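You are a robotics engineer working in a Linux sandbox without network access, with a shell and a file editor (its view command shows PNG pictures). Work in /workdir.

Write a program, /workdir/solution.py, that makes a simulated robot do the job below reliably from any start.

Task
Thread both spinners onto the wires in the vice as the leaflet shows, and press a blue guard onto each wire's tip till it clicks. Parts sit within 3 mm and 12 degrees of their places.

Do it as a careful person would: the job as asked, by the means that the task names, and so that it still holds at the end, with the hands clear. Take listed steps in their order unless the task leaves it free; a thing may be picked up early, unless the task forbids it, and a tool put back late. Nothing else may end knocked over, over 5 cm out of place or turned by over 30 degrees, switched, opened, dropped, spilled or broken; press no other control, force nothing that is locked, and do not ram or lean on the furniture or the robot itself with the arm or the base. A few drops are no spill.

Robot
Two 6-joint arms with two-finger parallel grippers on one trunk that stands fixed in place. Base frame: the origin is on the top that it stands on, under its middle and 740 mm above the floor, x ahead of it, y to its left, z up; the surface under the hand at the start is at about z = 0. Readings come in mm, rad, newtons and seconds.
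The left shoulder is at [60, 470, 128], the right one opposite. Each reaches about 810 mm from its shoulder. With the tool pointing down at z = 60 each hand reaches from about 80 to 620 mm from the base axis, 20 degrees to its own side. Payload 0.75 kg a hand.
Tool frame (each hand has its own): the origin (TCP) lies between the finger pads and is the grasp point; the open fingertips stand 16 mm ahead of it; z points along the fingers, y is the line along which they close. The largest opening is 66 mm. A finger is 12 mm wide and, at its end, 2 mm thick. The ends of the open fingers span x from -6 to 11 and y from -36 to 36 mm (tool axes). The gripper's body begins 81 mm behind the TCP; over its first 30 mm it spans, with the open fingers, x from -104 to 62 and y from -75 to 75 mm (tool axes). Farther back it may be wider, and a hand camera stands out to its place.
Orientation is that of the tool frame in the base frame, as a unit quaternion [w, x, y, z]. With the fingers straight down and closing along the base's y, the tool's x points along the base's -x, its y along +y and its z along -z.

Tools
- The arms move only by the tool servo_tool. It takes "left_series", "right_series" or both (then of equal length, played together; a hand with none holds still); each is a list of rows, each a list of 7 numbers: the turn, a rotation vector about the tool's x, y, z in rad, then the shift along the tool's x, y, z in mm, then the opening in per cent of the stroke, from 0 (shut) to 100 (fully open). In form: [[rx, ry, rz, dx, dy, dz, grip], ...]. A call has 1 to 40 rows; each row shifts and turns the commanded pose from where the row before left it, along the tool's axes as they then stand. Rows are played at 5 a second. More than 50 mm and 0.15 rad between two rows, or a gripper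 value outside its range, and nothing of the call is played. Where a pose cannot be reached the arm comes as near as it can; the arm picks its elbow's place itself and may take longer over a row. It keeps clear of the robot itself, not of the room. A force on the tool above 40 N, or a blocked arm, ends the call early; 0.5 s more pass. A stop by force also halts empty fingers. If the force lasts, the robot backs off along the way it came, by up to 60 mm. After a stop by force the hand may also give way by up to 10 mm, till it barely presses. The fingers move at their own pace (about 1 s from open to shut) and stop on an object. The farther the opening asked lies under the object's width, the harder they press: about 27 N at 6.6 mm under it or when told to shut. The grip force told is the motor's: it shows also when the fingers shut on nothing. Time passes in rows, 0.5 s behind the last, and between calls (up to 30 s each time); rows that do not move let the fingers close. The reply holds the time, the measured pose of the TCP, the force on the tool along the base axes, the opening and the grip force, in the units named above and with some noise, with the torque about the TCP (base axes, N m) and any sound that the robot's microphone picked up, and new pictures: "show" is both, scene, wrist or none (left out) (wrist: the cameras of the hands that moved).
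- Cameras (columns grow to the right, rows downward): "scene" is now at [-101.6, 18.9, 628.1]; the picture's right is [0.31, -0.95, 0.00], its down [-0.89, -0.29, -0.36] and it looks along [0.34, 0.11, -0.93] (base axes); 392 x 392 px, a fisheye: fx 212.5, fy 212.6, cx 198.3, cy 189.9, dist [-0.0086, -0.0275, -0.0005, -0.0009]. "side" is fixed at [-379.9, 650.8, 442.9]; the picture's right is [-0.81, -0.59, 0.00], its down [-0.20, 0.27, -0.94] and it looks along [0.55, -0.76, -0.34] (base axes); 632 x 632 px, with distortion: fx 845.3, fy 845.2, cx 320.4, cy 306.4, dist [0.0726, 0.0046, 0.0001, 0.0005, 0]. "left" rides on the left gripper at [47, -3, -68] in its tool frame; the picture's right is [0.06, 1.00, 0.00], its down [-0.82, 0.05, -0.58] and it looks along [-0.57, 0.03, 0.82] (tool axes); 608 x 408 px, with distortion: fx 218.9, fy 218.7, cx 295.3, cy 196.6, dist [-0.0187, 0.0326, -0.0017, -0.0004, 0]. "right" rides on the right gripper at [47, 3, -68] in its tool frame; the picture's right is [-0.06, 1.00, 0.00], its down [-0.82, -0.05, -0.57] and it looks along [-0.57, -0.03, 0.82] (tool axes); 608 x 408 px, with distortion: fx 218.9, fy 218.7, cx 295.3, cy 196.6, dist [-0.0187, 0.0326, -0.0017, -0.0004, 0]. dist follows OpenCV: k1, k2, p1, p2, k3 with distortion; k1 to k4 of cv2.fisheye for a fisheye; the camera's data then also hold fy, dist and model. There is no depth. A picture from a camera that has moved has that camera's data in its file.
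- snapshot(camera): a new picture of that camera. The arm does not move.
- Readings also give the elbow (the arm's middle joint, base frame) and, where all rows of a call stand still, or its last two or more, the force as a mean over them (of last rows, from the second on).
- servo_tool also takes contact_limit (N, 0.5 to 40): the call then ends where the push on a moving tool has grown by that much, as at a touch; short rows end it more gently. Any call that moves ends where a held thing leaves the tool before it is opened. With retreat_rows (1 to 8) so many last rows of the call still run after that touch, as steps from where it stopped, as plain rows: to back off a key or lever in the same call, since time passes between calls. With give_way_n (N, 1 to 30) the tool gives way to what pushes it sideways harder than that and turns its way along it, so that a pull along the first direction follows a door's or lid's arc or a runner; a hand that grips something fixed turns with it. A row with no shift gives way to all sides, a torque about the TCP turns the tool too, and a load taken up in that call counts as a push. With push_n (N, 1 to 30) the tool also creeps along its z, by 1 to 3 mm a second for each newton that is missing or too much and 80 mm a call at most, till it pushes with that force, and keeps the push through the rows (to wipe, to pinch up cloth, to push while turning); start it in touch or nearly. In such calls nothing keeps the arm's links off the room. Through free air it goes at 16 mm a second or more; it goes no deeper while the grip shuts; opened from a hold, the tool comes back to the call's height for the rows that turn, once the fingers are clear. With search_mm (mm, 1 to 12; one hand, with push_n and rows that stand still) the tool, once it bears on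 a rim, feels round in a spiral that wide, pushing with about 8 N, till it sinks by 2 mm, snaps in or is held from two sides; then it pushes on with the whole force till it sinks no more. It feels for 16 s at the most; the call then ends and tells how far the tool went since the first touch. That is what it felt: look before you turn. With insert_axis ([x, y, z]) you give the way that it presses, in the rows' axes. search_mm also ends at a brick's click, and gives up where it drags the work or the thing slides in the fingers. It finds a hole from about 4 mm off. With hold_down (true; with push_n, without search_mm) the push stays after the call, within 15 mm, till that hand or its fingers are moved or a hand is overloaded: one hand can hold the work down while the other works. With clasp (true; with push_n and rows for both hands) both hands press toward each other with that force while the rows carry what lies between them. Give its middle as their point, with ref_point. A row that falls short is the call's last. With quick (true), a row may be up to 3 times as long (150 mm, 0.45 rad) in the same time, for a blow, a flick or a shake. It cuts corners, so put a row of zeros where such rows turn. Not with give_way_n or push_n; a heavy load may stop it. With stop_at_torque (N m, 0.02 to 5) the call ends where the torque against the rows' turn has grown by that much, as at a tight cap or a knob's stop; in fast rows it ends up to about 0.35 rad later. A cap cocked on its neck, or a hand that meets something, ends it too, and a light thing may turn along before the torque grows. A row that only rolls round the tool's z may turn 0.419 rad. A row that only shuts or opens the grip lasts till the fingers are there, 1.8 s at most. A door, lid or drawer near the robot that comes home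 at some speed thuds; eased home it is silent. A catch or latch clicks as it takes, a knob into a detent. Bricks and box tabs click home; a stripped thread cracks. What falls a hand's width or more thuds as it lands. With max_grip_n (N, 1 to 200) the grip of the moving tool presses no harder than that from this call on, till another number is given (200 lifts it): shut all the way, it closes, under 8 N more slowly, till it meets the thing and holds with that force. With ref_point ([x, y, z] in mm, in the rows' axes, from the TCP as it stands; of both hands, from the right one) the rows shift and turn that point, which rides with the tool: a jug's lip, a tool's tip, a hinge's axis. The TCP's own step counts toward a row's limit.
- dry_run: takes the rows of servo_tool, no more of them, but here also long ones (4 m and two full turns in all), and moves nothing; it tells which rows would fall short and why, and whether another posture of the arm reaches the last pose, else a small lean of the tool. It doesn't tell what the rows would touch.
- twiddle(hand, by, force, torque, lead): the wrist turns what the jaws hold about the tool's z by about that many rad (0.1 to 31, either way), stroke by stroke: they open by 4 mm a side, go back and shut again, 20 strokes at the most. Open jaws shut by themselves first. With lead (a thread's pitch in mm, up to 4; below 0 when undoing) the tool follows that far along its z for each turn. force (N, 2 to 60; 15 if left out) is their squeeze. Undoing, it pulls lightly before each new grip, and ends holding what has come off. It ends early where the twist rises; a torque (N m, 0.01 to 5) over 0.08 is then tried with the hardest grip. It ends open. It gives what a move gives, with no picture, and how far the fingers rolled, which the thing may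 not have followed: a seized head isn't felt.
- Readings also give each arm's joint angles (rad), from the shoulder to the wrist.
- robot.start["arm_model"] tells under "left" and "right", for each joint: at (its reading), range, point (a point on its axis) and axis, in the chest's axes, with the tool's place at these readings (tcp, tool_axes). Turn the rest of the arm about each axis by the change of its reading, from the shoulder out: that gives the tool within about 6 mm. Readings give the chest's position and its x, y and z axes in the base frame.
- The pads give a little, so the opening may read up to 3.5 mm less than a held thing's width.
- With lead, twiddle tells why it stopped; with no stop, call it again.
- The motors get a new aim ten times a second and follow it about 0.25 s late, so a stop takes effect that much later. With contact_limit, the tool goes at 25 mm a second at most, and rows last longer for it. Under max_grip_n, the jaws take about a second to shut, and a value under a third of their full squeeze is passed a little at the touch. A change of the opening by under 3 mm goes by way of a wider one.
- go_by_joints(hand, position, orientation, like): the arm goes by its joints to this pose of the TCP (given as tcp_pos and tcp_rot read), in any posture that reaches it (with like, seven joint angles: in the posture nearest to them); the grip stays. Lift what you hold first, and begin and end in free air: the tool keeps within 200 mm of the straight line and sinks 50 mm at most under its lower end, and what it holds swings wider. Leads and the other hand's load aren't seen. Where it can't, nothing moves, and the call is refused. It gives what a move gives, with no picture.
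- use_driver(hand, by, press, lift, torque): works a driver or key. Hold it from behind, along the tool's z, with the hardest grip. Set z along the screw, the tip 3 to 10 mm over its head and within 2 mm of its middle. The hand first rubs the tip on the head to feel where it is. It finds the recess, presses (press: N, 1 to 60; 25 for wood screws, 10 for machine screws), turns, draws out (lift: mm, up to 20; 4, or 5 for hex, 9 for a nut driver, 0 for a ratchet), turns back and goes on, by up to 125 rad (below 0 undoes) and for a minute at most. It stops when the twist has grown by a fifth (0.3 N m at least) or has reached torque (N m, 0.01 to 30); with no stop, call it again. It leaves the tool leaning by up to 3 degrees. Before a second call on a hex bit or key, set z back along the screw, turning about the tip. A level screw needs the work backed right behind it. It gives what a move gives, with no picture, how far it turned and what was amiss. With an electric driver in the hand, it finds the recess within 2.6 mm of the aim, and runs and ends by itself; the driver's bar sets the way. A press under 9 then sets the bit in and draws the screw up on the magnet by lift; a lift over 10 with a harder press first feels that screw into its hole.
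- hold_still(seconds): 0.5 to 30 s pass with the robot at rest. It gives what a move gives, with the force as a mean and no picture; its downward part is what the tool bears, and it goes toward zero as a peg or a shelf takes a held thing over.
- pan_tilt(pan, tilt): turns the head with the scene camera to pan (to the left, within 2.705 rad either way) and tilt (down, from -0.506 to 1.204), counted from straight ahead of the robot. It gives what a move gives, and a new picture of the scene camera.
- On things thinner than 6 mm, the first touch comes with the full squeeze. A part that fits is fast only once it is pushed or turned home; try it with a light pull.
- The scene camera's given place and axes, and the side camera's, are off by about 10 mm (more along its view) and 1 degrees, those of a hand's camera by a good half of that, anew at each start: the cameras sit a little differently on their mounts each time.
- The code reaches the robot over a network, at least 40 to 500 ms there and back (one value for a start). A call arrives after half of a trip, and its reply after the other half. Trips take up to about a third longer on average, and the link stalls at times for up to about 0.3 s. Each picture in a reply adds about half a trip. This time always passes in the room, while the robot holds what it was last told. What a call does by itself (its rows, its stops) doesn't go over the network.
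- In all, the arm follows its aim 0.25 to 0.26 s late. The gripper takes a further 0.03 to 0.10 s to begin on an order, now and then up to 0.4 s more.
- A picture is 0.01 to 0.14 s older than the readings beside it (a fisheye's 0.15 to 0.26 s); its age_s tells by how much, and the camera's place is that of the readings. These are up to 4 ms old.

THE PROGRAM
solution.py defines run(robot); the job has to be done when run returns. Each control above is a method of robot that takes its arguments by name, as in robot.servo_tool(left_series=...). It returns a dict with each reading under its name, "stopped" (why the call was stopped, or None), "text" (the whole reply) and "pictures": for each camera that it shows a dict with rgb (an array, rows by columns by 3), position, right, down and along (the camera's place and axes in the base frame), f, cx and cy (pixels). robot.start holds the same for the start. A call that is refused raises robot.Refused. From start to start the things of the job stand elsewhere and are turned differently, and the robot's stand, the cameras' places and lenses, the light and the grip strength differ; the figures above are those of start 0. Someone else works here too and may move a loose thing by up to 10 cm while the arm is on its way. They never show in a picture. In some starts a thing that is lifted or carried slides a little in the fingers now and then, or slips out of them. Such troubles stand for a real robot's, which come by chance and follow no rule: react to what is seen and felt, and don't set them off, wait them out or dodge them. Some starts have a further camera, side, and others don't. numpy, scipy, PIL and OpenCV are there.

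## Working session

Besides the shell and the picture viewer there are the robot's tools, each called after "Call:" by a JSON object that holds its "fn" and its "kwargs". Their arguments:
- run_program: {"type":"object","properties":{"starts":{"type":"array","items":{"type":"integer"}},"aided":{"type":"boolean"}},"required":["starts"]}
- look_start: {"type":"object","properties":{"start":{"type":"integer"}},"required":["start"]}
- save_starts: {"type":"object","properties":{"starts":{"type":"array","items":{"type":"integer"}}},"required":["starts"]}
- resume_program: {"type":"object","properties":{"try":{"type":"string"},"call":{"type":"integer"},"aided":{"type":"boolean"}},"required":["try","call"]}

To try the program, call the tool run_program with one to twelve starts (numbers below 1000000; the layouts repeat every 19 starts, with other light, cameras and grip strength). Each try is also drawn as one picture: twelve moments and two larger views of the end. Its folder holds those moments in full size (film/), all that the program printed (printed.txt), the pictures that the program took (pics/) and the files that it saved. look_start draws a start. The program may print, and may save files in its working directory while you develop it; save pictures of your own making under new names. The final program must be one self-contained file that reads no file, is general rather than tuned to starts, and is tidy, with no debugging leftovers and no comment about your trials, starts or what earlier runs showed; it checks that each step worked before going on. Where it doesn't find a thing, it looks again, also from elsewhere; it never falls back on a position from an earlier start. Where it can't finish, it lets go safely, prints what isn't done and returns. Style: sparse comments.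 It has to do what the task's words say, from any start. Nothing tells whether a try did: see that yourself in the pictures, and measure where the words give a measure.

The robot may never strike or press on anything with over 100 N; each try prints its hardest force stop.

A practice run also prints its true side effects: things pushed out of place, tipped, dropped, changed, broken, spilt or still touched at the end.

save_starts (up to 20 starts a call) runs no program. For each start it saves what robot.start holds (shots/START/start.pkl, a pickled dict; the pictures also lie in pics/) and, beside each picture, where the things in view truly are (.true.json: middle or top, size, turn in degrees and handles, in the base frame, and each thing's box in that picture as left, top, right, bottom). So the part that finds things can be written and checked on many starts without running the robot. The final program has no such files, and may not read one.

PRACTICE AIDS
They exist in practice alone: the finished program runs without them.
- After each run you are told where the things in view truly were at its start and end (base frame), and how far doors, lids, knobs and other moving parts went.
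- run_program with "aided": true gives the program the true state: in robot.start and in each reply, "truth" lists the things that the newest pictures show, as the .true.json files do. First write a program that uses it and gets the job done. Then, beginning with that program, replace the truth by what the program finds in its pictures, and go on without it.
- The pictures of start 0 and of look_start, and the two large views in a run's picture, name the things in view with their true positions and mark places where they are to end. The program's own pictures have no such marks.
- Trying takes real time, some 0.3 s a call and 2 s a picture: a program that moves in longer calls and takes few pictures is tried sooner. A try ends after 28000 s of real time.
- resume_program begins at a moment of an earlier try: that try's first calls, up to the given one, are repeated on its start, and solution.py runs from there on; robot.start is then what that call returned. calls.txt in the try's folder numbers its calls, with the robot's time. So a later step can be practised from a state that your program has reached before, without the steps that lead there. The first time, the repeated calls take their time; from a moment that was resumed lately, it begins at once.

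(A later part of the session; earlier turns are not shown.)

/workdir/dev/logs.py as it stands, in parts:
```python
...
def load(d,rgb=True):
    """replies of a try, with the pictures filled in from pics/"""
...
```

```bash
cd /workdir; cat src/h_survey.py src/i_find.py src/j_plan.py
```

```text
def calibrate(hand):
    """Look at the kit from three postures, to learn the camera's mount and the arm's errors."""
    side, shots = np.sign(hand.shoulder[1]), []
    for u, v, heading, lean in ((-60, 230, 180, 0), (-60, 110, 180 - 50 * side, 5), (-20, 200, 180 + 50 * side, -5)):
        for back in np.linspace(0, 1, 6):
            place = np.array([u, side * v, 260.0])
            goal = hand.posture(frame(tool_axes(heading * DEG, lean * DEG), place + back * (hand.pose(hand.rest)[:3, 3] - place)))
            if goal is not None and hand.clearance(goal)[0] > 35:
                hand.travel(goal, margin=35)
                shots.append((hand.play([], show=True)['pictures'][hand.name], hand.q))
                break
    bright = dict(shots[0][0], rgb=np.max([picture['rgb'] for picture, _ in shots], 0))
    hand.mount, fit = fit_mount(View(bright, hand.mount), hand.mount)
    views = [hand.look(*shot) for shot in shots]
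    return fit > 0.5 and min(view.matched for view in views) > 80


def sight(view, points):
    """How well a view shows things at these points, from 0 to 1."""
    ray = view.eye - points
    distance = np.linalg.norm(ray, axis=-1)
    over_vice = np.zeros(len(points), bool)
    for z in (20, VICE_TOP + 3):
        passing = points + ray * (np.maximum(z - points[:, 2], 0) / ray[:, 2])[:, None]
        over_vice |= np.all((passing[:, :2] > VICE[0] - 5) & (passing[:, :2] < VICE[1] + 5), 1) & (points[:, 2] < VICE_TOP)
    seen = np.all([view.shows(view.project(points + d), 8) for d in 12 * np.array([EX, -EX, EY, -EY])], 0)
    return seen * ~over_vice * ramp(distance, 380, 230) * ramp(ray[:, 2] / distance, 0.5, 0.8)


def plan_survey(hands, points, rng, most):
    """Postures whose pictures together show the points several times over."""
    options = []
    for hand in hands:
        probe = hand.view(hand.robot.start['pictures'][hand.name], hand.mount, OPEN)
        for _ in range(250):
            place = points[rng.integers(len(points))] * [1, 1, 0] + rng.normal(0, [70, 70, 0]) + rng.uniform(110, 230) * EZ
            toward = hand.root[:3, 3] - place
            heading = np.arctan2(toward[1], toward[0]) + rng.uniform(-1.6, 1.6)
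            q = hand.posture(frame(tool_axes(heading, rng.uniform(0, 0.45)), place))
            if q is not None and q[2] > 0.6 and hand.clearance(q, alone=True)[0] > 25:
                probe.T = hand.pose(q) @ hand.mount
                options.append((hand, q, sight(probe, points)))
    chosen, covered = [], np.zeros(len(points))
    while options and len(chosen) < most:
        gains = [(shown * 0.4 ** covered).mean() for _, _, shown in options]
        if max(gains) < 0.012:
            break
        hand, q, shown = options.pop(int(np.argmax(gains)))
        chosen.append((hand, q))
        covered += shown
    return chosen


def survey(hands, points, rng, most):
    chosen, views = plan_survey(hands, points, rng, most), []
    for hand in hands:
        todo = [q for h, q in chosen if h is hand]
        while todo:
            q = todo.pop(int(np.argmin([np.abs(q - hand.q) @ [3, 3, 3, 1, 1, 1] for q in todo])))
            if hand.clearance(q)[0] < 25:
                hand.other.park()
            views.append(hand.travel(q, show=True))
    return views


def best_views(views, point, count):
    rated = sorted(((sight(view, point[None])[0], i) for i, view in enumerate(views)), reverse=True)
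    return [views[i] for quality, i in rated[:count] if quality > 0.25 * rated[0][0] > 0]


def from_above(views, points, measure):
    """Mean over the views of something measured on their pictures of a level grid."""
    total, weight = 0, 0.15
    for view in views:
        shown = cv2.resize(sight(view, points[::3, ::3].reshape(-1, 3)).reshape(points[::3, ::3].shape[:2]), points.shape[1::-1])
        if shown.any():
            total, weight = total + shown * measure(np.log(sample(view.rgb, view.project(points)) + 12)), weight + shown
    return np.float32(total / weight + np.zeros(points.shape[:2]))


def find_leaflet(views):
    """The foot of the leaflet as u = a + b v."""
    u, v = np.mgrid[140:245:1.0, -200:170:2.0]
    rise = from_above(views, np.dstack([u, v, 0 * u + 2]), lambda c: np.clip(np.gradient(c[..., 0], axis=0), -0.06, 0.06))
    lines = np.mgrid[155:230:1.0, -0.07:0.071:0.005].reshape(2, -1).T
    score = sample(rise, np.dstack(np.broadcast_arrays(np.arange(u.shape[1]), lines @ [np.ones(u.shape[1]), v[0]] - 140))).mean(1)
    return lines[np.argmax(score)] if score.max() > 0.012 else None


def oddness(colour):
    coarse = np.clip((colour - 2.4) * 78, 0, 255).astype(np.uint8)
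    return np.sqrt(np.minimum(np.linalg.norm(np.float32(coarse) - cv2.medianBlur(coarse, 19), axis=-1) / 78, 0.6))


def spots(views, room, on_vice):
    """Places where something small lies, each with how plain it is and the best middle and heading for a blade."""
    cell, corner = 1.5, np.array([-260, -460])
    u, v = np.mgrid[corner[0]:230:cell, corner[1]:460:cell]
    points = np.dstack([u, v, 0 * u + (VICE_TOP + 7 if on_vice else 11)])
    odd = cv2.GaussianBlur(from_above(views, points, oddness) ** 2, (0, 0), 2)
    odd -= np.maximum(*(median_filter(odd, size) for size in ((1, 71), (71, 1))))
    for place in [*PEGS, *(p.T[:2, 3] for p in room.parts if p.T is not None)]:
        odd *= ramp(np.hypot(u - place[0], v - place[1]), 4, 9)
    peaks = (odd == cv2.dilate(odd, np.ones((9, 9)))) & (odd > 0.1)
    peaks &= (u < room.leaflet[0] + room.leaflet[1] * v - 7) | (abs(v + 12) > 245)
    peaks &= on_vice == (to_box(points[..., :2], *VICE) == 0)
    bars = np.mgrid[-15:16:3, -15:16:3, 0:np.pi:np.pi / 12].reshape(3, -1).T
    along = np.linspace(-22, 22, 12)[:, None] * np.c_[np.cos(bars[:, 2]), np.sin(bars[:, 2])][:, None]
    for place, plain in sorted(zip(points[peaks], odd[peaks]), key=lambda peak: -peak[1])[:40]:
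        if room.distance(place + 12 * EZ, fixed=True) > 4:
            cover = sample(odd, ((place[:2] + bars[:, None, :2] + along - corner) / cell)[..., ::-1])
            yield place, plain, bars[np.argmax(np.sqrt(np.maximum(cover, 0)).mean(1))] + [*place[:2], 0]


def award(claims, room, wanted):
    """Give each wanted part the best pose claimed for its name where no other part lies."""
    for _, name, T, views in sorted(claims, key=lambda claim: -claim[0]):
        part = next((p for p in wanted if p.name == name and p.T is None), None)
        rods = [rod for p in room.parts if p.T is not None for rod in p.rods()]
        if part and not (rods and to_rods(T[None, :3, 3], *map(np.array, zip(*rods)))[0] < 4):
            part.T, part.views, part.last_seen, part.inspected = T, views, T[:3, 3], False


def find_beads(views, room, wanted):
    beads, claims = [part for part in wanted if part.kind == 'bead' and part.T is None], []
    for u, v in PEGS:
        place = frame(p=[u, v, BEAD_Z])
        near = best_views(views, place[:3, 3], 4)
        for part in {part.name: part for part in beads}.values():
            if near and part.takes(part.tint(near, place)):
                share = part.fit(near, place, [1, 1, 0.3, 0.01, 0.01, 0.01], (4, 3))[1]
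                claims += [(share, part.name, place, near)] * int(share > 0.28)
    award(claims, room, beads)
    for part in beads:
        part.on_peg = part.T is not None


def find_parts(views, room, wanted):
    find_beads(views, room, wanted)
    kinds, claims = {part.name: part for part in wanted if part.T is None}.values(), []
    for place, plain, bar in [*spots(views, room, False), *spots(views, room, True)]:
        near = best_views(views, place, 4)
        colour = Part('white bead').tint(near, frame(p=place))
        for part in kinds:
            shape = part.shape
            middle, headings = (bar, bar[2:]) if shape.wings else (place, np.arange(4) * np.pi / 4)
            starts = [shape.resting(R, middle) for R in shape.attitudes(headings)]
            if near and (part.takes(colour) or part.takes(part.tint(near, starts[0]))):
                T, share = part.rest(near, starts, (7, 4, 3))
                if share > 0.33 and share + plain > 0.56 and part.takes(part.tint(near, T)):
                    claims.append((share + min(plain, 0.25) + 0.2 * shape.wings, part.name, T, near))
    award(claims, room, wanted)


class Grasp:
    """A way to take a resting part. `axes` are the tool's in the part's frame, `held` the same once the fingers
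    have squared it, with the part right way up for the wire."""

    def __init__(self, part, axes, held, gape):
        self.choice, T, shape = (axes, held, gape), part.T, part.shape
        R = T[:3, :3] @ axes
        self.width = np.ptp(shape.vertices @ held[:, 1] if abs(held[0, 1]) > 0.5 else shape.pieces[0] @ held[:, 1])
        self.opening = min(self.width + gape, OPEN)
        self.up = unit(EZ - R[2, 1] * R[:, 1])
        self.tool = frame(R, T[:3, 3] - R @ PINCH)
        tips = carry(self.tool, [(x, y * (self.opening + 3) / 2, FINGERTIP) for x in (-1.6, 8.3) for y in (-1, 0, 1)])
        self.short = max(0, *(floor_at(tip) + 1.5 - tip[2] for tip in tips))
        self.tool[:3, 3] += self.short * self.up
        self.grip = frame(held.T, carry(inverse(self.tool), T[:3, 3]) * [1, 0, 1])
        self.hover = (carry(T, shape.pieces[0]) @ self.up).max() - (tips @ self.up).min() - self.short + 3
        self.threads = abs(held[2, 1]) < 0.5
        slant, lean = np.arctan2(R[2, 0], -R[2, 2]), np.arctan2(held[2, 0], -held[2, 2])
        squaring = np.arccos(min(abs(axes[:, 1] @ held[:, 1]), 1)) * shape.wings
        self.cost = ((slant - 0.2) ** 2 + 0.5 * (lean - 0.35) ** 2 * self.threads + 0.1 * self.short + 2 * abs(R[2, 1])
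                     + 3 * squaring + 3 * (self.width > 30) + 0.3 * (14 - gape))

    def at(self, height):
        return frame(p=height * self.up) @ self.tool


def grasps(part):
    shape, R = part.shape, part.T[:3, :3]
    level = np.arctan2(R[2, 1], R[2, 0]) if not shape.wings and abs(R[2, 2]) < 0.99 else 0
    choices = []
    for heading in level + np.arange(0, 360, 90 if shape.wings else 15) * DEG:
        for lean in np.arange(-128, 129, 8) * DEG:
            held = tool_axes(heading, lean)
            by_hub = shape.wings and abs(held[1, 1]) > 0.5
            for held in [held, rot(EX * np.pi / 2) @ held][:1 + by_hub]:
                for flip in (0, np.pi)[:2 - shape.polar]:
                    for roll in (0, -0.2, 0.2, -0.4, 0.4)[:5 if by_hub else 1]:
                        axes = rot((EX if shape.wings else rot(EZ * level)[:, 1]) * (flip + roll)) @ held
                        if R[2] @ axes[:, 2] < -0.72 and abs(R[2] @ axes[:, 1]) < (0.45 if shape.wings else 0.14):
                            choices.append((axes, held))
    found = [Grasp(part, axes, held, gape) for axes, held in choices for gape in (14, 8)]
    return sorted((grasp for grasp in found if grasp.short < 4.5), key=lambda grasp: grasp.cost)


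def strain(postures):
    """A cost for coming near the joints' limits."""
    return (ramp(np.minimum(postures - LOW, HIGH - postures), 0.3, 0) ** 2).sum(-1).max()


def pick_cost(hand, part, grasp):
    postures = []
    for height in (0, 5, grasp.hover, grasp.hover + 18, grasp.hover + 40):
        postures.append(hand.posture(grasp.at(height)))
        if postures[-1] is None:
            return np.inf
    free = hand.clearance(postures, grasp.opening, [part], alone=True)
    if free[0] < 0.3 or free[1:].min() < 2:
        return np.inf
    return grasp.cost + strain(np.array(postures)) + 2 * ramp(free[1], 6, 2) + 2 * ramp(free[2:].min(), 14, 2) ** 2


def thread_ways(hand, part, grip, width, wire):
    """Ways to bring a held part down a wire, as (cost, the part's axes, height of its middle when it is let go)."""
    shape, ways = part.shape, []
    seat = wire.tip[2] - 4 if part.kind == 'guard' else wire.top() + shape.half + (1 if shape.wings else 4)
    heights = np.r_[wire.tip[2] + shape.half + np.array([35, 4]), np.linspace(wire.tip[2] - shape.half - 6, seat, 12)]
    if part.kind == 'guard' or seat > heights[2]:
        heights = np.r_[heights[:2], seat]
    bulk = hand_balls(width)
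    bulk = bulk[bulk[:, 1] == 0]
    for yaw in np.arange(90, 450, 180 if shape.wings else 15) * DEG:
        postures = []
        for z in heights:
            tool = wire.at(z, rot(EZ * yaw)) @ inverse(grip)
            q = hand.posture(tool)
            if q is None or (to_rods(carry(tool, bulk[:, :3]), *map(np.array, zip(*wire.rods()))) - bulk[:, 3]).min() < 8:
                break
            postures.append(q)
        if len(postures) >= 3:
            free = hand.clearance(postures, width + 10, [wire, part, *wire.stack], alone=True)
            count = int(np.argmin(np.r_[free, 0] > 6))
            if count == len(heights) or count >= 3 and not shape.wings:
                fall = heights[count - 1] - seat
                cost = strain(np.array(postures[:count])) + ramp(free[:count].min(), 25, 6) ** 2 + (fall / 60) ** 2
                ways.append((cost, rot(EZ * yaw), heights[count - 1]))
    return sorted(ways, key=lambda way: way[0])


def choose(hands, part, wire):
    """The cheapest hand and grasp that take the part from where it lies onto the wire (with no wire: anywhere)."""
    best, onward = (np.inf, None, None), {}
    for grasp in grasps(part):
        for hand in hands:
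            key = hand, tuple(np.round(grasp.choice[1][2], 2)), grasp.width > 30
            if grasp.cost + onward.get(key, 0) >= best[0] or wire and not grasp.threads:
                continue
            cost = pick_cost(hand, part, grasp)
            if wire and cost < best[0] and key not in onward:
                ways = thread_ways(hand, part, grasp.grip, grasp.width, wire)
                onward[key] = ways[0][0] if ways else np.inf
            if cost + onward.get(key, 0) < best[0]:
                best = cost + onward.get(key, 0), hand, grasp
    return best[1:]
```

```bash
cd /workdir; cat src/k_job.py; cat dev/spy.py dev/x3.py dev/ed.py
```

```text
def turned(R, spread):
    """Covariance of a pose whose spreads are given along the axes R."""
    both = np.kron(np.eye(2), R)
    return both @ np.diag(np.square(spread)) @ both.T


def across(vector, up=EZ):
    return np.linalg.norm(vector - (vector @ up) * up)


class Job:
    def __init__(self, robot):
        self.robot, self.rng = robot, np.random.default_rng(0)
        self.steps = [[Part(name) for name in step] for step in LEAFLET]
        self.parts = [part for step in self.steps for part in step]
        self.room, self.hands = None, []

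    def prepare(self):
        """Find the kit, calibrate both hands on it and take stock of the parts."""
        for pan, tilt in ((0, 1.15), (-0.3, 1.0), (0.3, 1.0), (0, 0.85)):
            base = find_kit(self.robot.pan_tilt(pan=pan, tilt=tilt)['pictures']['scene'])
            if base is not None:
                break
        else:
            raise Trouble('the board with the vice is not in sight')
        self.room = Room(base, self.parts)
        self.hands = [Hand(self.robot, name, self.room) for name in ('right', 'left')]
        self.hands[0].other, self.hands[1].other = self.hands[::-1]
        for hand in self.hands:
            hand.park()
        for hand in self.hands:
            calibrate(hand)
        bases = [nudge(hand.root, hand.errors[:6]) @ frame(p=-hand.shoulder) for hand in self.hands]
        self.room.base = nudge(bases[0], gap(bases[1], bases[0]) / 2)
        views = self.look_over(np.array([20, 0, 0]), [200, 385], 18)
        leaflet = find_leaflet(views)
        if leaflet is not None:
            self.room.leaflet = leaflet - [2, 0]
        self.identify(views)

    def look_over(self, middle, extent, most):
        u, v = np.mgrid[-1:1:17j, -1:1:33j].reshape(2, -1)
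        points = np.array([[*p, floor_at(p) + 8] for p in middle[:2] + np.c_[u, v] * extent])
        points = points[(points[:, 0] > -250) & (points[:, 0] < 225) & (abs(points[:, 1]) < 450)]
        for hand in self.hands:
            hand.opening = OPEN
        return survey(self.hands, points, self.rng, most)

    def identify(self, views):
        find_parts(views, self.room, [part for part in self.parts if part.T is None])
        note('found', [(p.name, None if p.T is None else p.T[:3, 3].round()) for p in self.parts if p.T is None or p.views[0] in views])

    def search(self, part):
        """Look for a part where it was last, then farther afield."""
        for middle, extent, most in ((part.last_seen, [120, 120], 6), (np.zeros(3), [230, 440], 22)):
            self.identify(self.look_over(middle, extent, most))
            if part.T is not None:
                return
        raise Trouble('the %s is nowhere to be seen' % part.name)

    def lose(self, part, reason):
        part.T, part.grip, part.on_peg = None, None, False
        raise Trouble('the %s %s' % (part.name, reason))

    def recheck(self, part, view, loose):
        """The place of a resting part as this picture has it."""
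        T, share, _ = part.fit([view], part.T, [loose, loose, 0.3, 0.01, 0.01, 0.02], (10, 6, 4, 3))
        note('recheck', part.name, share, gap(T, part.T), int(view.matched))
        if share < 0.28:
            self.lose(part, 'is no longer where it was')
        return T

    def inspect(self, hand, part, view):
        """Make sure how a loose part rests, from close pictures."""
        shape, before, views = part.shape, part.T, [view]
        for _ in range(0 if part.upright(before) and part.kind != 'bead' else 2):
            q = hand.vantage(before[:3, 3], 0.6, 150, [v.eye for v in views])
            if q is not None:
                hand.opening = OPEN
                views.append(hand.travel(q, show=True))
        self.recheck(part, views[-1], 2)
        headings = [np.arctan2(before[1, 0], before[0, 0])] if shape.wings else np.arange(6) * np.pi / 6
        starts = [before] + [shape.resting(R, before[:3, 3]) for R in shape.attitudes(headings)]
        part.T, share = part.rest((views + part.views)[:4], starts, (8, 4, 3, 3), 2)
        part.views, part.inspected = views + part.views, True
        note('inspect', part.name, share, gap(part.T, before))

    def pick(self, part, wire):
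        """Take the part in the way that suits the wire; gives the hand that holds it."""
        for _ in range(2):
            hand, grasp = choose(self.hands, part, wire)
            if hand is None:
                raise Trouble('the %s cannot be taken as it lies' % part.name)
            note('PICK', part.name, hand.name, 'lean', np.degrees(np.arctan2(grasp.choice[1][2, 0], -grasp.choice[1][2, 2])), 'cost', grasp.cost, grasp.opening, grasp.short)
            if not hand.other.parked():
                hand.other.park()
            hand.opening = grasp.opening
            view = hand.travel(hand.reachable(grasp.at(grasp.hover + 40)), show=True)
            before, seen = part.T, self.recheck(part, view, 2)
            if part.on_peg or part.inspected:
                break
            self.inspect(hand, part, view)
            if part.upright(before) and part.upright(part.T) and before[2, 2] * part.T[2, 2] > 0 and hand.opening < OPEN:
                part.T = before
                break
        for _ in range(3):
            part.T = seen
            grasp = Grasp(part, *grasp.choice)
            hand.approach(view.slack @ grasp.at(grasp.hover), grasp.up, min(1.2, (grasp.opening - grasp.width) / 9))
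            view = hand.snap()
            seen = self.recheck(part, view, 1.5)
            miss = (seen - part.T + grasp.tool - view.tool)[:3, 3]
            if across(miss, grasp.up) < 1.8:
                break
        hand.glide((miss @ grasp.up) * grasp.up, wait=1)
        note('down', miss, gap(inverse(view.slack) @ hand.pose(), grasp.tool))
        hand.grip(0)
        note('shut', hand.width, grasp.width, gap(inverse(view.slack) @ hand.pose(), grasp.tool))
        if not -4 < hand.width - grasp.width < 2:
            hand.grip(grasp.opening)
            self.lose(part, 'was not caught by the fingers')
        middle = carry(inverse(hand.pose()) @ view.slack, seen[:3, 3])
        part.grip = part.taken = frame(grasp.grip[:3, :3], middle * [1, 0, 1])
        part.T, part.on_peg, part.inspected, hand.load = None, False, False, part
        hand.glide(grasp.up * 14, 3)
        hand.glide(grasp.up * (grasp.hover + 16), 10)
        return hand

    def measure(self, part, view):
        """The held part's pose in the kit's frame, from the holder's picture."""
        view.hidden[:] = 0
        axes, expected = view.tool[:3, :3], view.tool @ part.taken
        T, share, _ = part.fit([view], expected, turned(axes, [0.6, 0.3, 0.6, 0.02, 0.04, 0.02]), (4, 4, 3))
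        note('held', part.name, share, gap(inverse(view.tool) @ T, part.taken), int(view.matched))
        slid = []
        for shift in (0 * EZ, -3 * EZ, -6 * EZ, 3 * axes[:, 0], -3 * axes[:, 0]):
            slid.append(part.fit([view], expected, turned(axes, [3, 0.4, 3, 0.03, 0.2, 0.03]), (8, 4, 4, 3), frame(p=shift) @ expected))
        moved, better, _ = max(slid, key=lambda found: found[1])
        note('  wide', better, gap(inverse(view.tool) @ moved, part.taken))
        if better > share + 0.1:
            T, part.taken = moved, inverse(view.tool) @ moved
            note('SLID')
        part.grip = inverse(view.tool) @ T
        return T

    def sink(self, hand, part, distance, step):
        reply = hand.glide(-distance * EZ, step, show=True)
        note('  force', reply[hand.name + '_wrist_force'])
        return self.measure(part, hand.look(reply['pictures'][hand.name]))

    def enter(self, hand, part, wire):
        """Bring the held part's hole over the tip and a little way onto the wire; gives its pose and how low it may go."""
        half, tip = part.shape.half, wire.tip[2]
        ways = thread_ways(hand, part, part.grip, hand.width, wire)
        if not ways:
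            raise Trouble('the %s cannot reach the wire as it is held' % part.name)
        _, R, low = ways[0]
        view = hand.travel(hand.reachable(wire.at(tip + half + 35, R) @ inverse(part.grip)), show=True)
        self.measure(part, view)
        for _ in range(5):
            hand.approach(view.slack @ wire.at(tip + half + 5, R) @ inverse(part.grip), EZ, 0.6)
            view = hand.snap()
            miss = carry(self.measure(part, view), -half * EZ) - wire.tip
            note('over tip', miss)
            if across(miss) < 0.9:
                break
        T = self.sink(hand, part, miss[2] + 6, 2)
        miss = carry(T, -half * EZ) - wire.tip
        note('entered', miss)
        if miss[2] > -2 and across(miss) < 2:
            T = self.sink(hand, part, 4, 2)
            miss = carry(T, -half * EZ) - wire.tip
            note('entered again', miss)
        if miss[2] > -2 or across(miss) > 2.5:
            raise Trouble('the %s missed the wire' % part.name)
        return T, low

    def press(self, hand, part, wire):
        for _ in range(14):
            reply = hand.glide(-3 * EZ, 1.5)
            note('PRESS', hand.pose(hand.goal)[:3, 3] - hand.pose()[:3, 3], carry(hand.pose(), part.grip[:3, 3]) - wire.tip, reply[hand.name + '_wrist_force'], hand.width)
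            if 'click' in reply['text']:
                return
            if reply[hand.name + '_wrist_force'][2] > 30:
                break
        note('NO CLICK')

    def thread(self, hand, part, wire):
        T, low = self.enter(hand, part, wire)
        if part.kind == 'guard':
            self.press(hand, part, wire)
        else:
            for _ in range(2):
                if T[2, 3] - low > 2.5:
                    T = self.sink(hand, part, T[2, 3] - low, 5)
                    note('low', T[:3, 3] - wire.at(low)[:3, 3])
            if across(T[:3, 3] - wire.tip) > 3:
                raise Trouble('the %s is beside the wire' % part.name)
        hand.grip(min(hand.width + 14, OPEN))
        hand.load, part.grip, part.last_seen = None, None, wire.tip
        part.T = wire.at(wire.tip[2] - 4 if part.kind == 'guard' else wire.top() + part.shape.half, rot(EZ * np.arctan2(T[1, 0], T[0, 0])))
        hand.rise(wire.tip[2] + 45)
        self.confirm(hand, part, wire)
        wire.stack.append(part)

    def confirm(self, hand, part, wire):
        q = hand.vantage(part.T[:3, 3], 0.7, 165)
        if q is not None:
            hand.opening = OPEN
            view = hand.travel(q, show=True)
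            T, share, _ = part.fit([view], part.T, [0.7, 0.7, 3, 0.05, 0.05, 0.2], (8, 4, 3))
            note('on wire', part.name, share, T[:3, 3] - wire.tip, gap(T, part.T), np.degrees(np.arctan2(T[1, 0], T[0, 0])), part.takes(part.tint([view], T)))

    def set_down(self, hand, part):
        """Lay the held part on a free patch, upright if the grip allows it."""
        shape, options = part.shape, []
        held = (hand.pose() @ part.grip)[:3, :3]
        for u, v in np.mgrid[-140:150:18, -280:281:20].reshape(2, -1).T:
            patch = np.array([[u + a, v + b, 0.0] for a in (-30, 0, 30) for b in (-30, 0, 30)])
            if len({floor_at(p) for p in patch}) == 1 and floor_at(patch[4]) < VICE_TOP:
                room = self.room.distance(patch + (floor_at(patch[4]) + 12) * EZ).min()
                options.append((np.hypot(u - 55, v) / 200 + ramp(room, 12, 0) * 3 + self.rng.uniform(0, 0.3), patch[4]))
        for _, place in sorted(options, key=lambda option: option[0])[:12]:
            for R in ([np.eye(3)] if part.grip[2, 2] < -0.75 else []) + [part.lay]:
                for yaw in self.rng.permutation(12) * np.pi / 6:
                    T = shape.resting(rot(EZ * yaw) @ R, place)
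                    tools = [frame(p=height * EZ) @ T @ inverse(part.grip) for height in (1.5, 14, 32, 50)]
                    postures = [hand.posture(tool) for tool in tools]
                    if all(q is not None for q in postures) and np.all(
                            hand.clearance(postures, hand.width + 12, alone=True) > [0, 8, 10, 12]):
                        view = hand.travel(postures[3], show=True)
                        hand.approach(view.slack @ tools[1], EZ, 2)
                        hand.glide(-13 * EZ, 3, wait=1)
                        hand.grip(min(hand.width + 12, OPEN))
                        hand.load, part.grip, part.T, part.views, part.last_seen = None, None, T, [], T[:3, 3]
                        return hand.rise(70)
        raise Trouble('there is no free place for the %s' % part.name)

    def recover(self):
        """After a trouble: note what has left the fingers, and lift the hands clear."""
        for hand in self.hands:
            place = hand.pose()[:3, 3]
            if not hand.in_step:
                hand.play([], wait=3)
            if hand.load and hand.width < 3:
                hand.load.grip, hand.load.last_seen, hand.load = None, place, None
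                hand.grip(30)
            near_wire = min(across(place - wire.tip) for wire in self.room.wires) < 40
            hand.rise(245 if near_wire else 75)

    def fit_on(self, part, wire):
        misses = 0
        for _ in range(10):
            try:
                hand = next((hand for hand in self.hands if hand.load is part), None)
                if hand and misses >= 2:
                    misses = 0
                    self.set_down(hand, part)
                    continue
                if hand is None:
                    if part.T is None:
                        self.search(part)
                    if choose(self.hands, part, wire)[0] is None:
                        part.lay = part.T[:3, :3]
                        self.set_down(self.pick(part, None), part)
                        continue
                    part.lay = part.T[:3, :3]
                    hand, misses = self.pick(part, wire), 0
                misses += 1
                return self.thread(hand, part, wire)
            except Trouble as trouble:
                print('Trying again:', trouble)
                note('TROUBLE', trouble)
                self.recover()
        raise Trouble('the %s could not be put on the %s wire' % (part.name, wire.name))

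    def work(self):
        self.prepare()
        for step in self.steps:
            for part, wire in zip(step, self.room.wires):
                self.fit_on(part, wire)
        for hand in self.hands:
            hand.park()


import os, pickle, time
NOTES = open('notes.txt', 'w')
SPY = []


def note(*a):
    f = lambda x: np.array2string(np.asarray(x), precision=2, suppress_small=True, separator=' ', max_line_width=200) if isinstance(x, np.ndarray) else '%.2f' % x if isinstance(x, (float, np.floating)) else '[' + ' '.join(map(f, x)) + ']' if isinstance(x, (list, tuple)) else str(x)
    NOTES.write('%d t%.0f ' % (SPY[0].n - 1, SPY[0].t) + ' '.join(map(f, a)).replace('  ', ' ').replace('  ', ' ') + '\n'); NOTES.flush()


def keep(**kw):
    pickle.dump(dict(kw, n=SPY[0].n - 1), SPY[0].extra); SPY[0].extra.flush()


class Spy:
    def __init__(self, robot):
        self.robot, self.Refused, self.start = robot, robot.Refused, robot.start
        self.file = open('log.pkl', 'wb'); self.extra = open('extra.pkl', 'wb'); self.n = 0; self.t = 0; SPY.append(self)
        self.keep('start', {}, robot.start)

    def keep(self, name, kw, r):
        r = dict(r); pics = {}; self.t = r.get('t', self.t)
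        for c, p in r.get('pictures', {}).items():
            pics[c] = dict(p, rgb=None, sum=int(np.asarray(p['rgb'], np.int64).sum()))
        r['pictures'] = pics
        pickle.dump(dict(r, name=name, kw=kw, n=self.n), self.file); self.file.flush(); self.n += 1
        if r.get('stopped') or 'heard' in r.get('text', ''): note('!!', r.get('stopped'), [l for l in r['text'].split('\n') if 'heard' in l])

    def __getattr__(self, name):
        def call(**kw):
            r = getattr(self.robot, name)(**kw); self.keep(name, kw, r); return r
        return call


def run(robot):
    import traceback
    try:
        Job(Spy(robot)).work()
        note('DONE')
    except Exception:
        note('CRASH', traceback.format_exc())
        print(traceback.format_exc()[-600:])
def sub(f,a,b):
    f='/workdir/src/'+f if '/' not in f else f
    s=open(f).read(); assert s.count(a)==1,(f,s.count(a),a); open(f,'w').write(s.replace(a,b))
```

```bash
cd /workdir; cat dev/h.py dev/logs.py dev/rv.py dev/held.py dev/th.py dev/tf.py dev/tp.py dev/why.py dev/sv.py; ls; ls data; ls runs 2>/dev/null | tail -30
```

```text
import sys,glob,os,pickle,time
sys.path.insert(0,'/workdir/dev')
from logs import *
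for f in sorted(glob.glob('/workdir/src/*.py')): exec(compile(open(f).read(),f,'exec'),globals())
note=lambda *a:None; keep=lambda **k:None
np.set_printoptions(precision=2,suppress=True,linewidth=170)
CS=(3,4,8,9,12,13,14,16)
def kit0(L):
    X0=[t['centre'][0] for t in L[0]['truth'] if t['name']=='white bead'][0]; return frame(p=[X0-23,-51,0])
def crop(im,c,r):
    im=cv2.copyMakeBorder(im,2*r,2*r,2*r,2*r,0); x,y=np.clip(np.round(c).astype(int),-r,np.array(im.shape[1::-1])-3*r)+2*r; return im[y-r:y+r,x-r:x+r]
def views(): return pickle.load(open('/workdir/data/views.pkl','rb'))
def mkview(d):
    v=View(pic(d['pic']),d['T'])
    for side in (-1,1):
        for P in finger(side,d['w']): v.paint(v.hidden,carry(v.T@inverse(d['M']),P),2)
    return v
def aim(v,p,half=16,n=128,up=None):
    """perspective-free patch looking at p, z up"""
    z=unit(p-v.eye); x=unit(np.cross(z,EZ if up is None else up)); y=np.cross(z,x); g=np.linspace(-half,half,n)
    uv=v.project(p+g[None,:,None]*x+g[:,None,None]*y).astype(np.float32)
    return np.clip(cv2.remap(v.rgb,uv,None,cv2.INTER_CUBIC),0,255).astype(np.uint8)
import pickle,glob,os,cv2,numpy as np
def load(d,rgb=True):
    """replies of a try, with the pictures filled in from pics/"""
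    d=d if '/' in d else '/workdir/runs/'+d
    out=[];f=open(d+'/log.pkl','rb')
    while True:
        try: out.append(pickle.load(f))
        except EOFError: break
    if rgb:
        idx=d+'/index.pkl'
        if os.path.exists(idx): ix=pickle.load(open(idx,'rb'))
        else:
            ix={int(cv2.imread(p).astype(np.int64).sum()):os.path.basename(p) for p in glob.glob(d+'/pics/*.png')}; pickle.dump(ix,open(idx,'wb'))
        for r in out:
            for c,p in r.get('pictures',{}).items():
                p['file']=d+'/pics/'+ix[p['sum']] if p['sum'] in ix else None
    return out
def pic(p): return dict(p,rgb=cv2.imread(p['file'])[:,:,::-1].copy())
def mont(ims,cols,sc=1,out='/workdir/v/a.png',labels=None):
    ims=[cv2.resize(np.ascontiguousarray(i[:,:,::-1]) if i.ndim==3 else cv2.cvtColor(i,cv2.COLOR_GRAY2BGR),None,fx=sc,fy=sc,interpolation=cv2.INTER_CUBIC if sc>=1 else cv2.INTER_AREA) if sc!=1 else (np.ascontiguousarray(i[:,:,::-1]) if i.ndim==3 else cv2.cvtColor(i,cv2.COLOR_GRAY2BGR)) for i in ims]
    for i,l in zip(ims,labels or []): cv2.putText(i,str(l),(3,12),0,.42,(255,255,255),1)
    H=max(i.shape[0] for i in ims); W=max(i.shape[1] for i in ims)
    ims=[cv2.copyMakeBorder(i,0,H-i.shape[0],0,W-i.shape[1],0) for i in ims]
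    while len(ims)%cols: ims.append(ims[0]*0)
    cv2.imwrite(out,np.vstack([np.hstack(ims[i:i+cols]) for i in range(0,len(ims),cols)]))
def first(r): return pic(list(r['pictures'].values())[0])
from dev.h import *
def looks(run):
    """views of a job run: dict call number -> View"""
    L=load(run); f=open('/workdir/runs/'+run+'/extra.pkl','rb'); by={p['sum']:(r,p) for r in L for p in r.get('pictures',{}).values()}; out={}
    while True:
        try: d=pickle.load(f)
        except EOFError: break
        if 'sum' in d and d['sum'] in by: r,p=by[d['sum']]; out[r['n']]=dict(d,pic=p,reply=r)
    return L,out
def mk(d):
    v=View(pic(d['pic']),d['T']); v.tool=d['tool']
    for side in (-1,1):
        for P in finger(side,d['width']): v.paint(v.hidden,carry(v.tool,P),2)
    return v
def draw(v,part,T,im,M=None,col=(255,0,255)):
    for piece in part.shape.pieces:
        P=outline(v,carry(T,piece),1.0)[0]
        for x,y in (M(v.project(P)) if M else v.project(P)):
            if 0<=x<im.shape[1]-1 and 0<=y<im.shape[0]-1: im[int(round(y)),int(round(x))]=col
if __name__=='__main__':
    L,D=looks(sys.argv[1]); ns=[int(a) for a in sys.argv[4:]]
    mont([pic(D[n]['pic'])['rgb'] for n in ns],int(sys.argv[2]),float(sys.argv[3]),labels=ns)
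from dev.rv import *
def heldset(run):
    L,D=looks(run); K=inverse(kit0(L)); out=[]
    for n,d in sorted(D.items()):
        if d['load']:
            name,grip=d['load']; p=Part(name); c=carry(d['tool'],grip[:3,3])
            T=[t for t in d['reply'].get('truth',[]) if t['name'].split()[0]==p.colour]
            t=min(T,key=lambda t:np.linalg.norm(carry(K,t['centre'])-c),default=None)
            if t is not None and np.linalg.norm(carry(K,t['centre'])-c)>20: t=None
            out.append(dict(d,run=run,name=name,grip=grip,true=None if t is None else carry(K,t['centre']),tilt=None if t is None else t['tilt'],reply=None))
    return out
def show(d,Ts=(),r=45,sc=3):
    v=mk(d); p=Part(d['name']); c=v.project(carry(d['tool'],d['grip'][:3,3])); c=np.round(c)
    im=cv2.resize(crop(pic(d['pic'])['rgb'],c,r),None,fx=sc,fy=sc,interpolation=cv2.INTER_CUBIC)
    im=(255*(im/255.)**0.6).astype(np.uint8)
    for T,col in zip(Ts,((255,0,255),(0,255,255),(255,255,0))): draw(v,p,T,im,lambda uv:(uv-c+r+.5)*sc-.5,col)
    return im
if __name__=='__main__':
    S=[d for r in sys.argv[1:] for d in heldset(r)]
    pickle.dump(S,open('data/held.pkl','wb')); print(len(S))
from dev.held import *
import collections
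S=pickle.load(open('data/held.pkl','rb'))
def ref(d):
    """best knowledge of the pose: fit started at the truth"""
    v=mk(d); v.hidden[:]=0; p=Part(d['name']); p.grip=d['grip']; T0=d['tool']@d['grip']; ax=d['tool'][:3,:3]
    if d['true'] is not None and np.linalg.norm(d['true']-T0[:3,3])>1.5: T0=frame(T0[:3,:3],d['true'])
    return p.fit([v],T0,turned(ax,[.7,.4,.5,.02,.05,.02]),(4,3,3))[:2]
def one(a):
    i,mode=a; d=S[i]; rng=np.random.default_rng(i); T,share=ref(d); p=Part(d['name'])
    G=inverse(d['tool'])@T
    if mode==0: e=rng.normal(0,[.4,.15,.4,.005,.015,.005])
    else:
        a=rng.uniform(0,6.28); r=rng.uniform(1.5,5); e=np.array([r*np.cos(a),0,r*np.sin(a),0,rng.uniform(-.25,.25)*(mode==2),0])
    p.grip=p.taken=nudge(G,e); v=mk(d); t0=time.time()
    M=Job.measure(None,p,v)
    err=carry(M,-p.shape.half*EZ)-carry(T,-p.shape.half*EZ)
    return across(err),err[2],share,time.time()-t0
if __name__=='__main__':
    from multiprocessing import Pool
    cv2.setNumThreads(1)
    I=[i for i,d in enumerate(S) if (d['tool']@d['grip'])[2,3]>170]
    for mode in (0,1,2):
        R=np.array(Pool(2).map(one,[(i,mode) for i in I])); by=collections.defaultdict(list)
        for i,r in zip(I,R): by[S[i]['name'].split()[1]].append(r)
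        print('mode',mode,'all >1: %.2f >1.8: %.2f  |z|>2.5: %.2f  t %.2f'%((R[:,0]>1).mean(),(R[:,0]>1.8).mean(),(abs(R[:,1])>2.5).mean(),R[:,3].mean()))
        print('   ',' '.join('%s %.2f/%.2f/%.2f(s%.2f)'%(k,np.median(np.array(v)[:,0]),(np.array(v)[:,0]>1).mean(),(np.array(v)[:,0]>1.8).mean(),np.array(v)[:,2].mean()) for k,v in by.items()))
        if mode==0: print([(S[i]['run'][-1],S[i]['n'],S[i]['name'],round(r[0],1)) for i,r in zip(I,R.tolist()) if r[0]>1])
from dev.sv import *
def tname(t): w=t['name'].split(); return w[0]+' '+{'weight':'bell'}.get(w[-1],w[-1])
def one(s):
    L,V=survey_views(s); tr=all_truth(L); t0=time.time()
    parts=[Part(n) for step in LEAFLET for n in step]; room=Room(inverse(kit0(L)),parts)
    lf=find_leaflet(V); room.leaflet=lf if lf is not None else room.leaflet
    wanted=parts; find_parts(V,room,wanted); out='%d %s %.0fs: '%(s,lf,time.time()-t0)
    for p in wanted:
        if p.T is None: out+='MISSING '+p.name+' '; continue
        c=[t for t in tr if tname(t)==p.name]; t=min(c,key=lambda t:np.linalg.norm(t['p']-p.T[:3,3])); e=np.linalg.norm(t['p']-p.T[:3,3]); tilt=np.degrees(np.arccos(np.clip(p.T[2,2],-1,1)))
        if p.kind=='guard' and e>15 and len(c)==1: out+='[g %s t%d] '%(p.T[:2,3].round(),tilt); continue
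        dt=abs(tilt-t['tilt']) if p.shape.polar else min(abs(tilt-t['tilt']),abs(180-tilt-t['tilt']))
        if e>2 or dt>8: out+='%s e%.1f d%d; '%(p.name,e,dt)
        if p.kind=='blade' and tilt>8: out+='<roll %d pitch %d> '%(np.degrees(np.arctan2(p.T[2,1],p.T[2,2])),np.degrees(np.arcsin(p.T[2,0])))
    pickle.dump((room.base,room.leaflet,[(p.name,p.T,p.on_peg) for p in parts]),open('/workdir/data/found%d.pkl'%s,'wb'))
    return out
if __name__=='__main__':
    from multiprocessing import Pool
    cv2.setNumThreads(1)
    for o in Pool(2).imap(one,[int(a) for a in sys.argv[1:]] or SS): print(o)
from dev.sv import *
import dev.h
dev.h.note=lambda *a:None
class R0:
    def __init__(s,L): s.start=L[0]
def setup(s):
    L=load(runname(s),False); base,lf,found=pickle.load(open('/workdir/data/found%d.pkl'%s,'rb'))
    parts=[Part(n) for step in LEAFLET for n in step]
    for p,(n,T,peg) in zip(parts,found): p.T,p.on_peg=(T,peg) if T is not None else (frame(p=[23,140,22]),True)
    room=Room(base,parts); room.leaflet=lf; hands=[Hand(R0(L),n,room) for n in ('right','left')]; hands[0].other,hands[1].other=hands[::-1]
    for h in hands: h.q=h.aim=h.rest
    return room,hands,parts
def one(s):
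    room,hands,parts=setup(s); t0=time.time(); out='%d: '%s
    for i,p in enumerate(parts):
        wire=room.wires[i%2]; h,g=choose(hands,p,wire); c=pick_cost(h,p,g) if h else 0
        if h is None: out+='NONE(%s %s any:%s) '%(p.name,p.T[:3,3].round(),choose(hands,p,None)[0] is not None)
        else:
            w=thread_ways(h,p,g.grip,g.width,wire)[0]
            out+='%s%d/%.0f%s '%(h.name[0],round(np.degrees(np.arctan2(g.choice[1][2,0],-g.choice[1][2,2]))),w[2]-wire.top()-p.shape.half,'' if c<1.5 else '(%s %.1f)'%(p.kind,c))
        p.T=wire.at(wire.top()+p.shape.half); wire.stack.append(p)
    return out+'%.0fs'%(time.time()-t0)
if __name__=='__main__':
    from multiprocessing import Pool
    for o in Pool(2).imap(one,[int(a) for a in sys.argv[1:]] or SS): print(o)
from dev.tp import *
def why(s,name):
    room,hands,parts=setup(s)
    for i,p in enumerate(parts):
        wire=room.wires[i%2]
        if p.name==name: break
        p.T=wire.at(wire.top()+p.shape.half); wire.stack.append(p)
    print(p.T, carry(inverse(room.base),p.T[:3,3]))
    G=grasps(p); print(len(G))
    rows=[]
    for g in G:
        for h in hands:
            Q=[h.posture(g.at(z)) for z in (0,5,g.hover,g.hover+18,g.hover+40)]
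            if any(q is None for q in Q): continue
            ce,ra=h.balls(Q,g.opening); d=room.distance(ce,[p])-ra-3*(ra>15); i=np.unravel_index(np.argmin(d),d.shape)
            rows.append((d.min(),h.name,np.degrees(np.arctan2(g.choice[1][2,0],-g.choice[1][2,2])),np.degrees(np.arccos(-g.tool[2,2])),g.threads,g.opening,d.min(1),i[1],ce[i],g.cost,Q[0]))
    rows.sort(key=lambda r:-r[0])
    for r in rows[:12]: print(*[np.round(a,1) if not isinstance(a,(str,bool,np.bool_)) else a for a in r[1:]])
if __name__=='__main__': why(int(sys.argv[1]),sys.argv[2])
from dev.h import *
SS=(0,1,2,3,4,5,6,8,9,12,13,14,16,18)
def runname(s): return ('009' if s in (0,3,4,6) else '010')+'_start%d'%s
def survey_views(s):
    run=runname(s); L=load(run); S=pickle.load(open('/workdir/runs/'+run+'/views.pkl','rb'))
    rs=[r for r in L if r.get('pictures') and r['name']=='servo_tool'][-len(S):]
    out=[]
    for r,(T,tool,_) in zip(rs,S):
        name=list(r['pictures'])[0]
        v=View(first(r),T); v.tool=tool; v.hand=name; v.truth=r.get('truth')
        for side in (-1,1):
            for P in finger(side,r[name+'_width']): v.paint(v.hidden,carry(tool,P),2)
        out.append(v)
    return L,out
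def all_truth(L):
    K=inverse(kit0(L)); seen={}
    for r in L:
        for t in r.get('truth') or []:
            if 'centre' not in t: continue
            p=carry(K,t['centre']); key=t['name']
            if key.endswith('bead') or 'guard' in key: key+=str(np.round(p[:2]/30).astype(int))
            seen[key]=dict(t,p=p)
    return list(seen.values())
__pycache__
data
dev
pics
runs
shots
solution.py
src
start0
v
c12
c13
c14
c16
c3
c4
c8
c9
found0.pkl
found1.pkl
found12.pkl
found13.pkl
found14.pkl
found16.pkl
found18.pkl
found2.pkl
found3.pkl
found4.pkl
found5.pkl
found6.pkl
found8.pkl
found9.pkl
held.pkl
keep
mounts.pkl
poses.pkl
s0
s1
s12
s13
s14
s16
s18
s2
s3
s4
s5
s6
s8
s9
views.pkl
008_start9
009_start0
009_start3
009_start4
009_start6
010_start1
010_start12
010_start13
010_start14
010_start16
010_start18
010_start2
010_start5
010_start8
010_start9
011_start0
011_start1
012_start0
012_start5
013_start1
013_start2
013_start3
013_start5
014_start2
014_start5
015_start3
015_start5
016_start3
016_start5
017_start5
```

```bash
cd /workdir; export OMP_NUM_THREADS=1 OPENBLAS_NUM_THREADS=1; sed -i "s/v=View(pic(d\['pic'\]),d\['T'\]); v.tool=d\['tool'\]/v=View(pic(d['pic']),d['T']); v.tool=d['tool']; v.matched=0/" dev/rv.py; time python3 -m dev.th
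```

```text
mode 0 all >1: 0.03 >1.8: 0.00  |z|>2.5: 0.00  t 0.14
    sleeve 0.10/0.07/0.04(s0.60) bead 0.09/0.03/0.00(s0.66) body 0.06/0.00/0.00(s0.69) bell 0.11/0.08/0.00(s0.58) blade 0.04/0.00/0.00(s0.74) guard 0.06/0.00/0.00(s0.74)
[('2', 170, 'yellow bead', 1.3), ('2', 178, 'yellow bead', 1.2), ('2', 215, 'brass bell', 1.5), ('3', 49, 'red sleeve', 1.6), ('5', 73, 'green sleeve', 2.0), ('5', 449, 'red bead', 1.7)]
mode 1 all >1: 0.16 >1.8: 0.04  |z|>2.5: 0.13  t 0.14
    sleeve 0.40/0.29/0.14(s0.60) bead 0.27/0.13/0.01(s0.66) body 0.20/0.22/0.00(s0.69) bell 0.28/0.15/0.00(s0.58) blade 0.18/0.00/0.00(s0.74) guard 0.17/0.17/0.17(s0.74)
mode 2 all >1: 0.27 >1.8: 0.06  |z|>2.5: 0.14  t 0.16
    sleeve 0.37/0.21/0.14(s0.60) bead 0.40/0.36/0.05(s0.66) body 0.25/0.22/0.07(s0.69) bell 0.62/0.31/0.00(s0.58) blade 0.17/0.00/0.00(s0.74) guard 0.27/0.22/0.11(s0.74)
real	1m5.533s
user	1m56.787s
sys	0m5.021s
```

View /workdir/start0/pics/000_side.png

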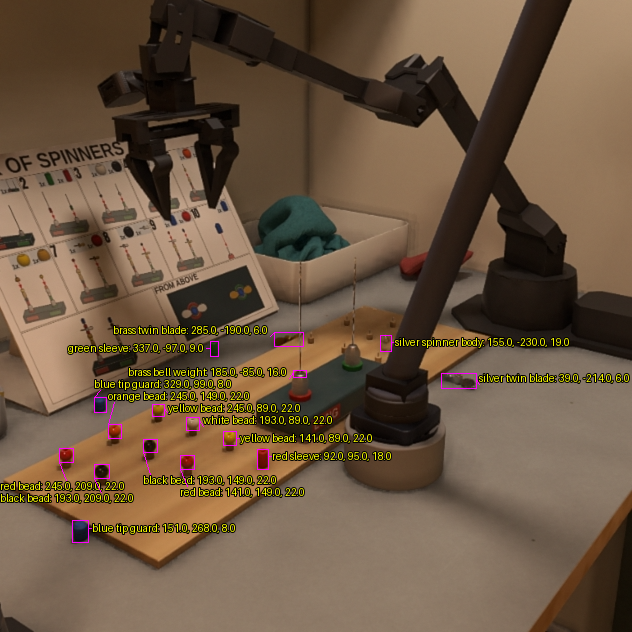

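```bash
cd /workdir; export OMP_NUM_THREADS=1 OPENBLAS_NUM_THREADS=1; python3 - <<'E'
from dev.h import *
import re,collections
C=collections.Counter()
for r in ('013_start1','013_start2','013_start3','013_start5','012_start0','012_start5'):
    L=load(r,False)
    for x in L[1:]:
        for l in x['text'].split('\n'):
            C[re.sub(r'-?\d+\.?\d*','#',l)[:230]]+=1
for k,v in C.most_common(60):
    if not re.match(r'(left|right)_|chest|t:|head',k) and 'truth' not in k: print(v,k)
print([k for k in L[5].keys()])
E
grep -h -A14 -m1 PRESS runs/013_start2/notes.txt | cut -c1-150; grep -h '!!' runs/013_start*/notes.txt | cut -c1-200
```

```text
1159 right joints allow a turn about the tool's z of: [#, #]
846 left joints allow a turn about the tool's z of: [#, #]
17 right hand out of reach, approached as far as the arm can: row # (row #: the arm would meet the robot's body; short by # mm and # rad)
16 the right upper arm leant on something, up to # N
7 heard: snap
3 heard: pop
1 heard: thud
['stopped', 'text', 't', 'left_tcp_pos', 'left_tcp_rot', 'left_wrist_force', 'left_moment', 'left_width', 'left_finger_force', 'left_joint angles', 'left_elbow', 'right_tcp_pos', 'right_tcp_rot', 'right_wrist_force', 'right_moment', 'right_width', 'right_finger_force', 'right_joint angles', 'right_elbow', "left joints allow a turn about the tool's z of", 'chest position', 'chest axes', 'head pan, tilt', 'truth', 'pictures', 'name', 'kw', 'n']
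373 t888 PRESS [ 0.56 -0.31 -2.4 ] [-0.54 0.2 1.63] [-1.00 -1.40 6.50] 11.50
374 t889 !! None [heard: snap]
374 t889 PRESS [ 0.25 0.26 -4.42] [-0.22 -0.38 0.66] [-0.20 2.50 13.40] 11.50
375 t891 PRESS [ 0.27 0.18 -7.61] [-0.22 -0.25 0.82] [-1.30 0.30 17.20] 11.40
376 t892 PRESS [ 0.39 0.16 -10.48] [-0.33 -0.19 0.68] [-0.60 0.40 17.30] 11.40
377 t894 PRESS [ 0.56 -0.33 -12.82] [-0.49 0.35 -0.01] [-1.10 -0.20 20.50] 11.40
378 t895 PRESS [ 0.71 -0.52 -13.9 ] [-0.64 0.56 -1.95] [-1.90 -1.50 23.70] 10.80
379 t897 PRESS [ 0.86 -0.96 -13.15] [-0.78 1.03 -5.71] [-2.00 -0.20 22.10] 11.10
380 t898 PRESS [ 0.85 -1.12 -14.48] [-0.75 1.2 -7.38] [-2.70 -1.30 21.60] 11.20
381 t900 PRESS [ 1.03 -1.22 -15.16] [-0.94 1.32 -9.71] [-3.20 -2.50 22.90] 10.80
382 t901 PRESS [ 1.09 -1.39 -16.17] [ -1.  1.5 -11.71] [-1.50 -3.00 24.10] 10.70
383 t902 PRESS [ 0.95 -1.46 -19.03] [ -0.85 1.58 -11.85] [-3.50 -2.20 29.90] 10.40
384 t904 PRESS [ 1.01 -1.6 -21.83] [ -0.9 1.74 -12.05] [-3.40 -1.80 34.10] 10.40
384 t904 NO CLICK
385 t905 !! None [heard: pop]
374 t889 !! None [heard: snap]
385 t905 !! None [heard: pop]
386 t906 !! None [heard: snap]
411 t963 !! None [heard: snap]
461 t1037 !! None [heard: snap]
474 t1054 !! None [heard: pop]
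500 t1106 !! None [heard: snap]
511 t1121 !! None [heard: pop]
489 t1204 !! None [heard: snap]
525 t1289 !! None [heard: snap]
```

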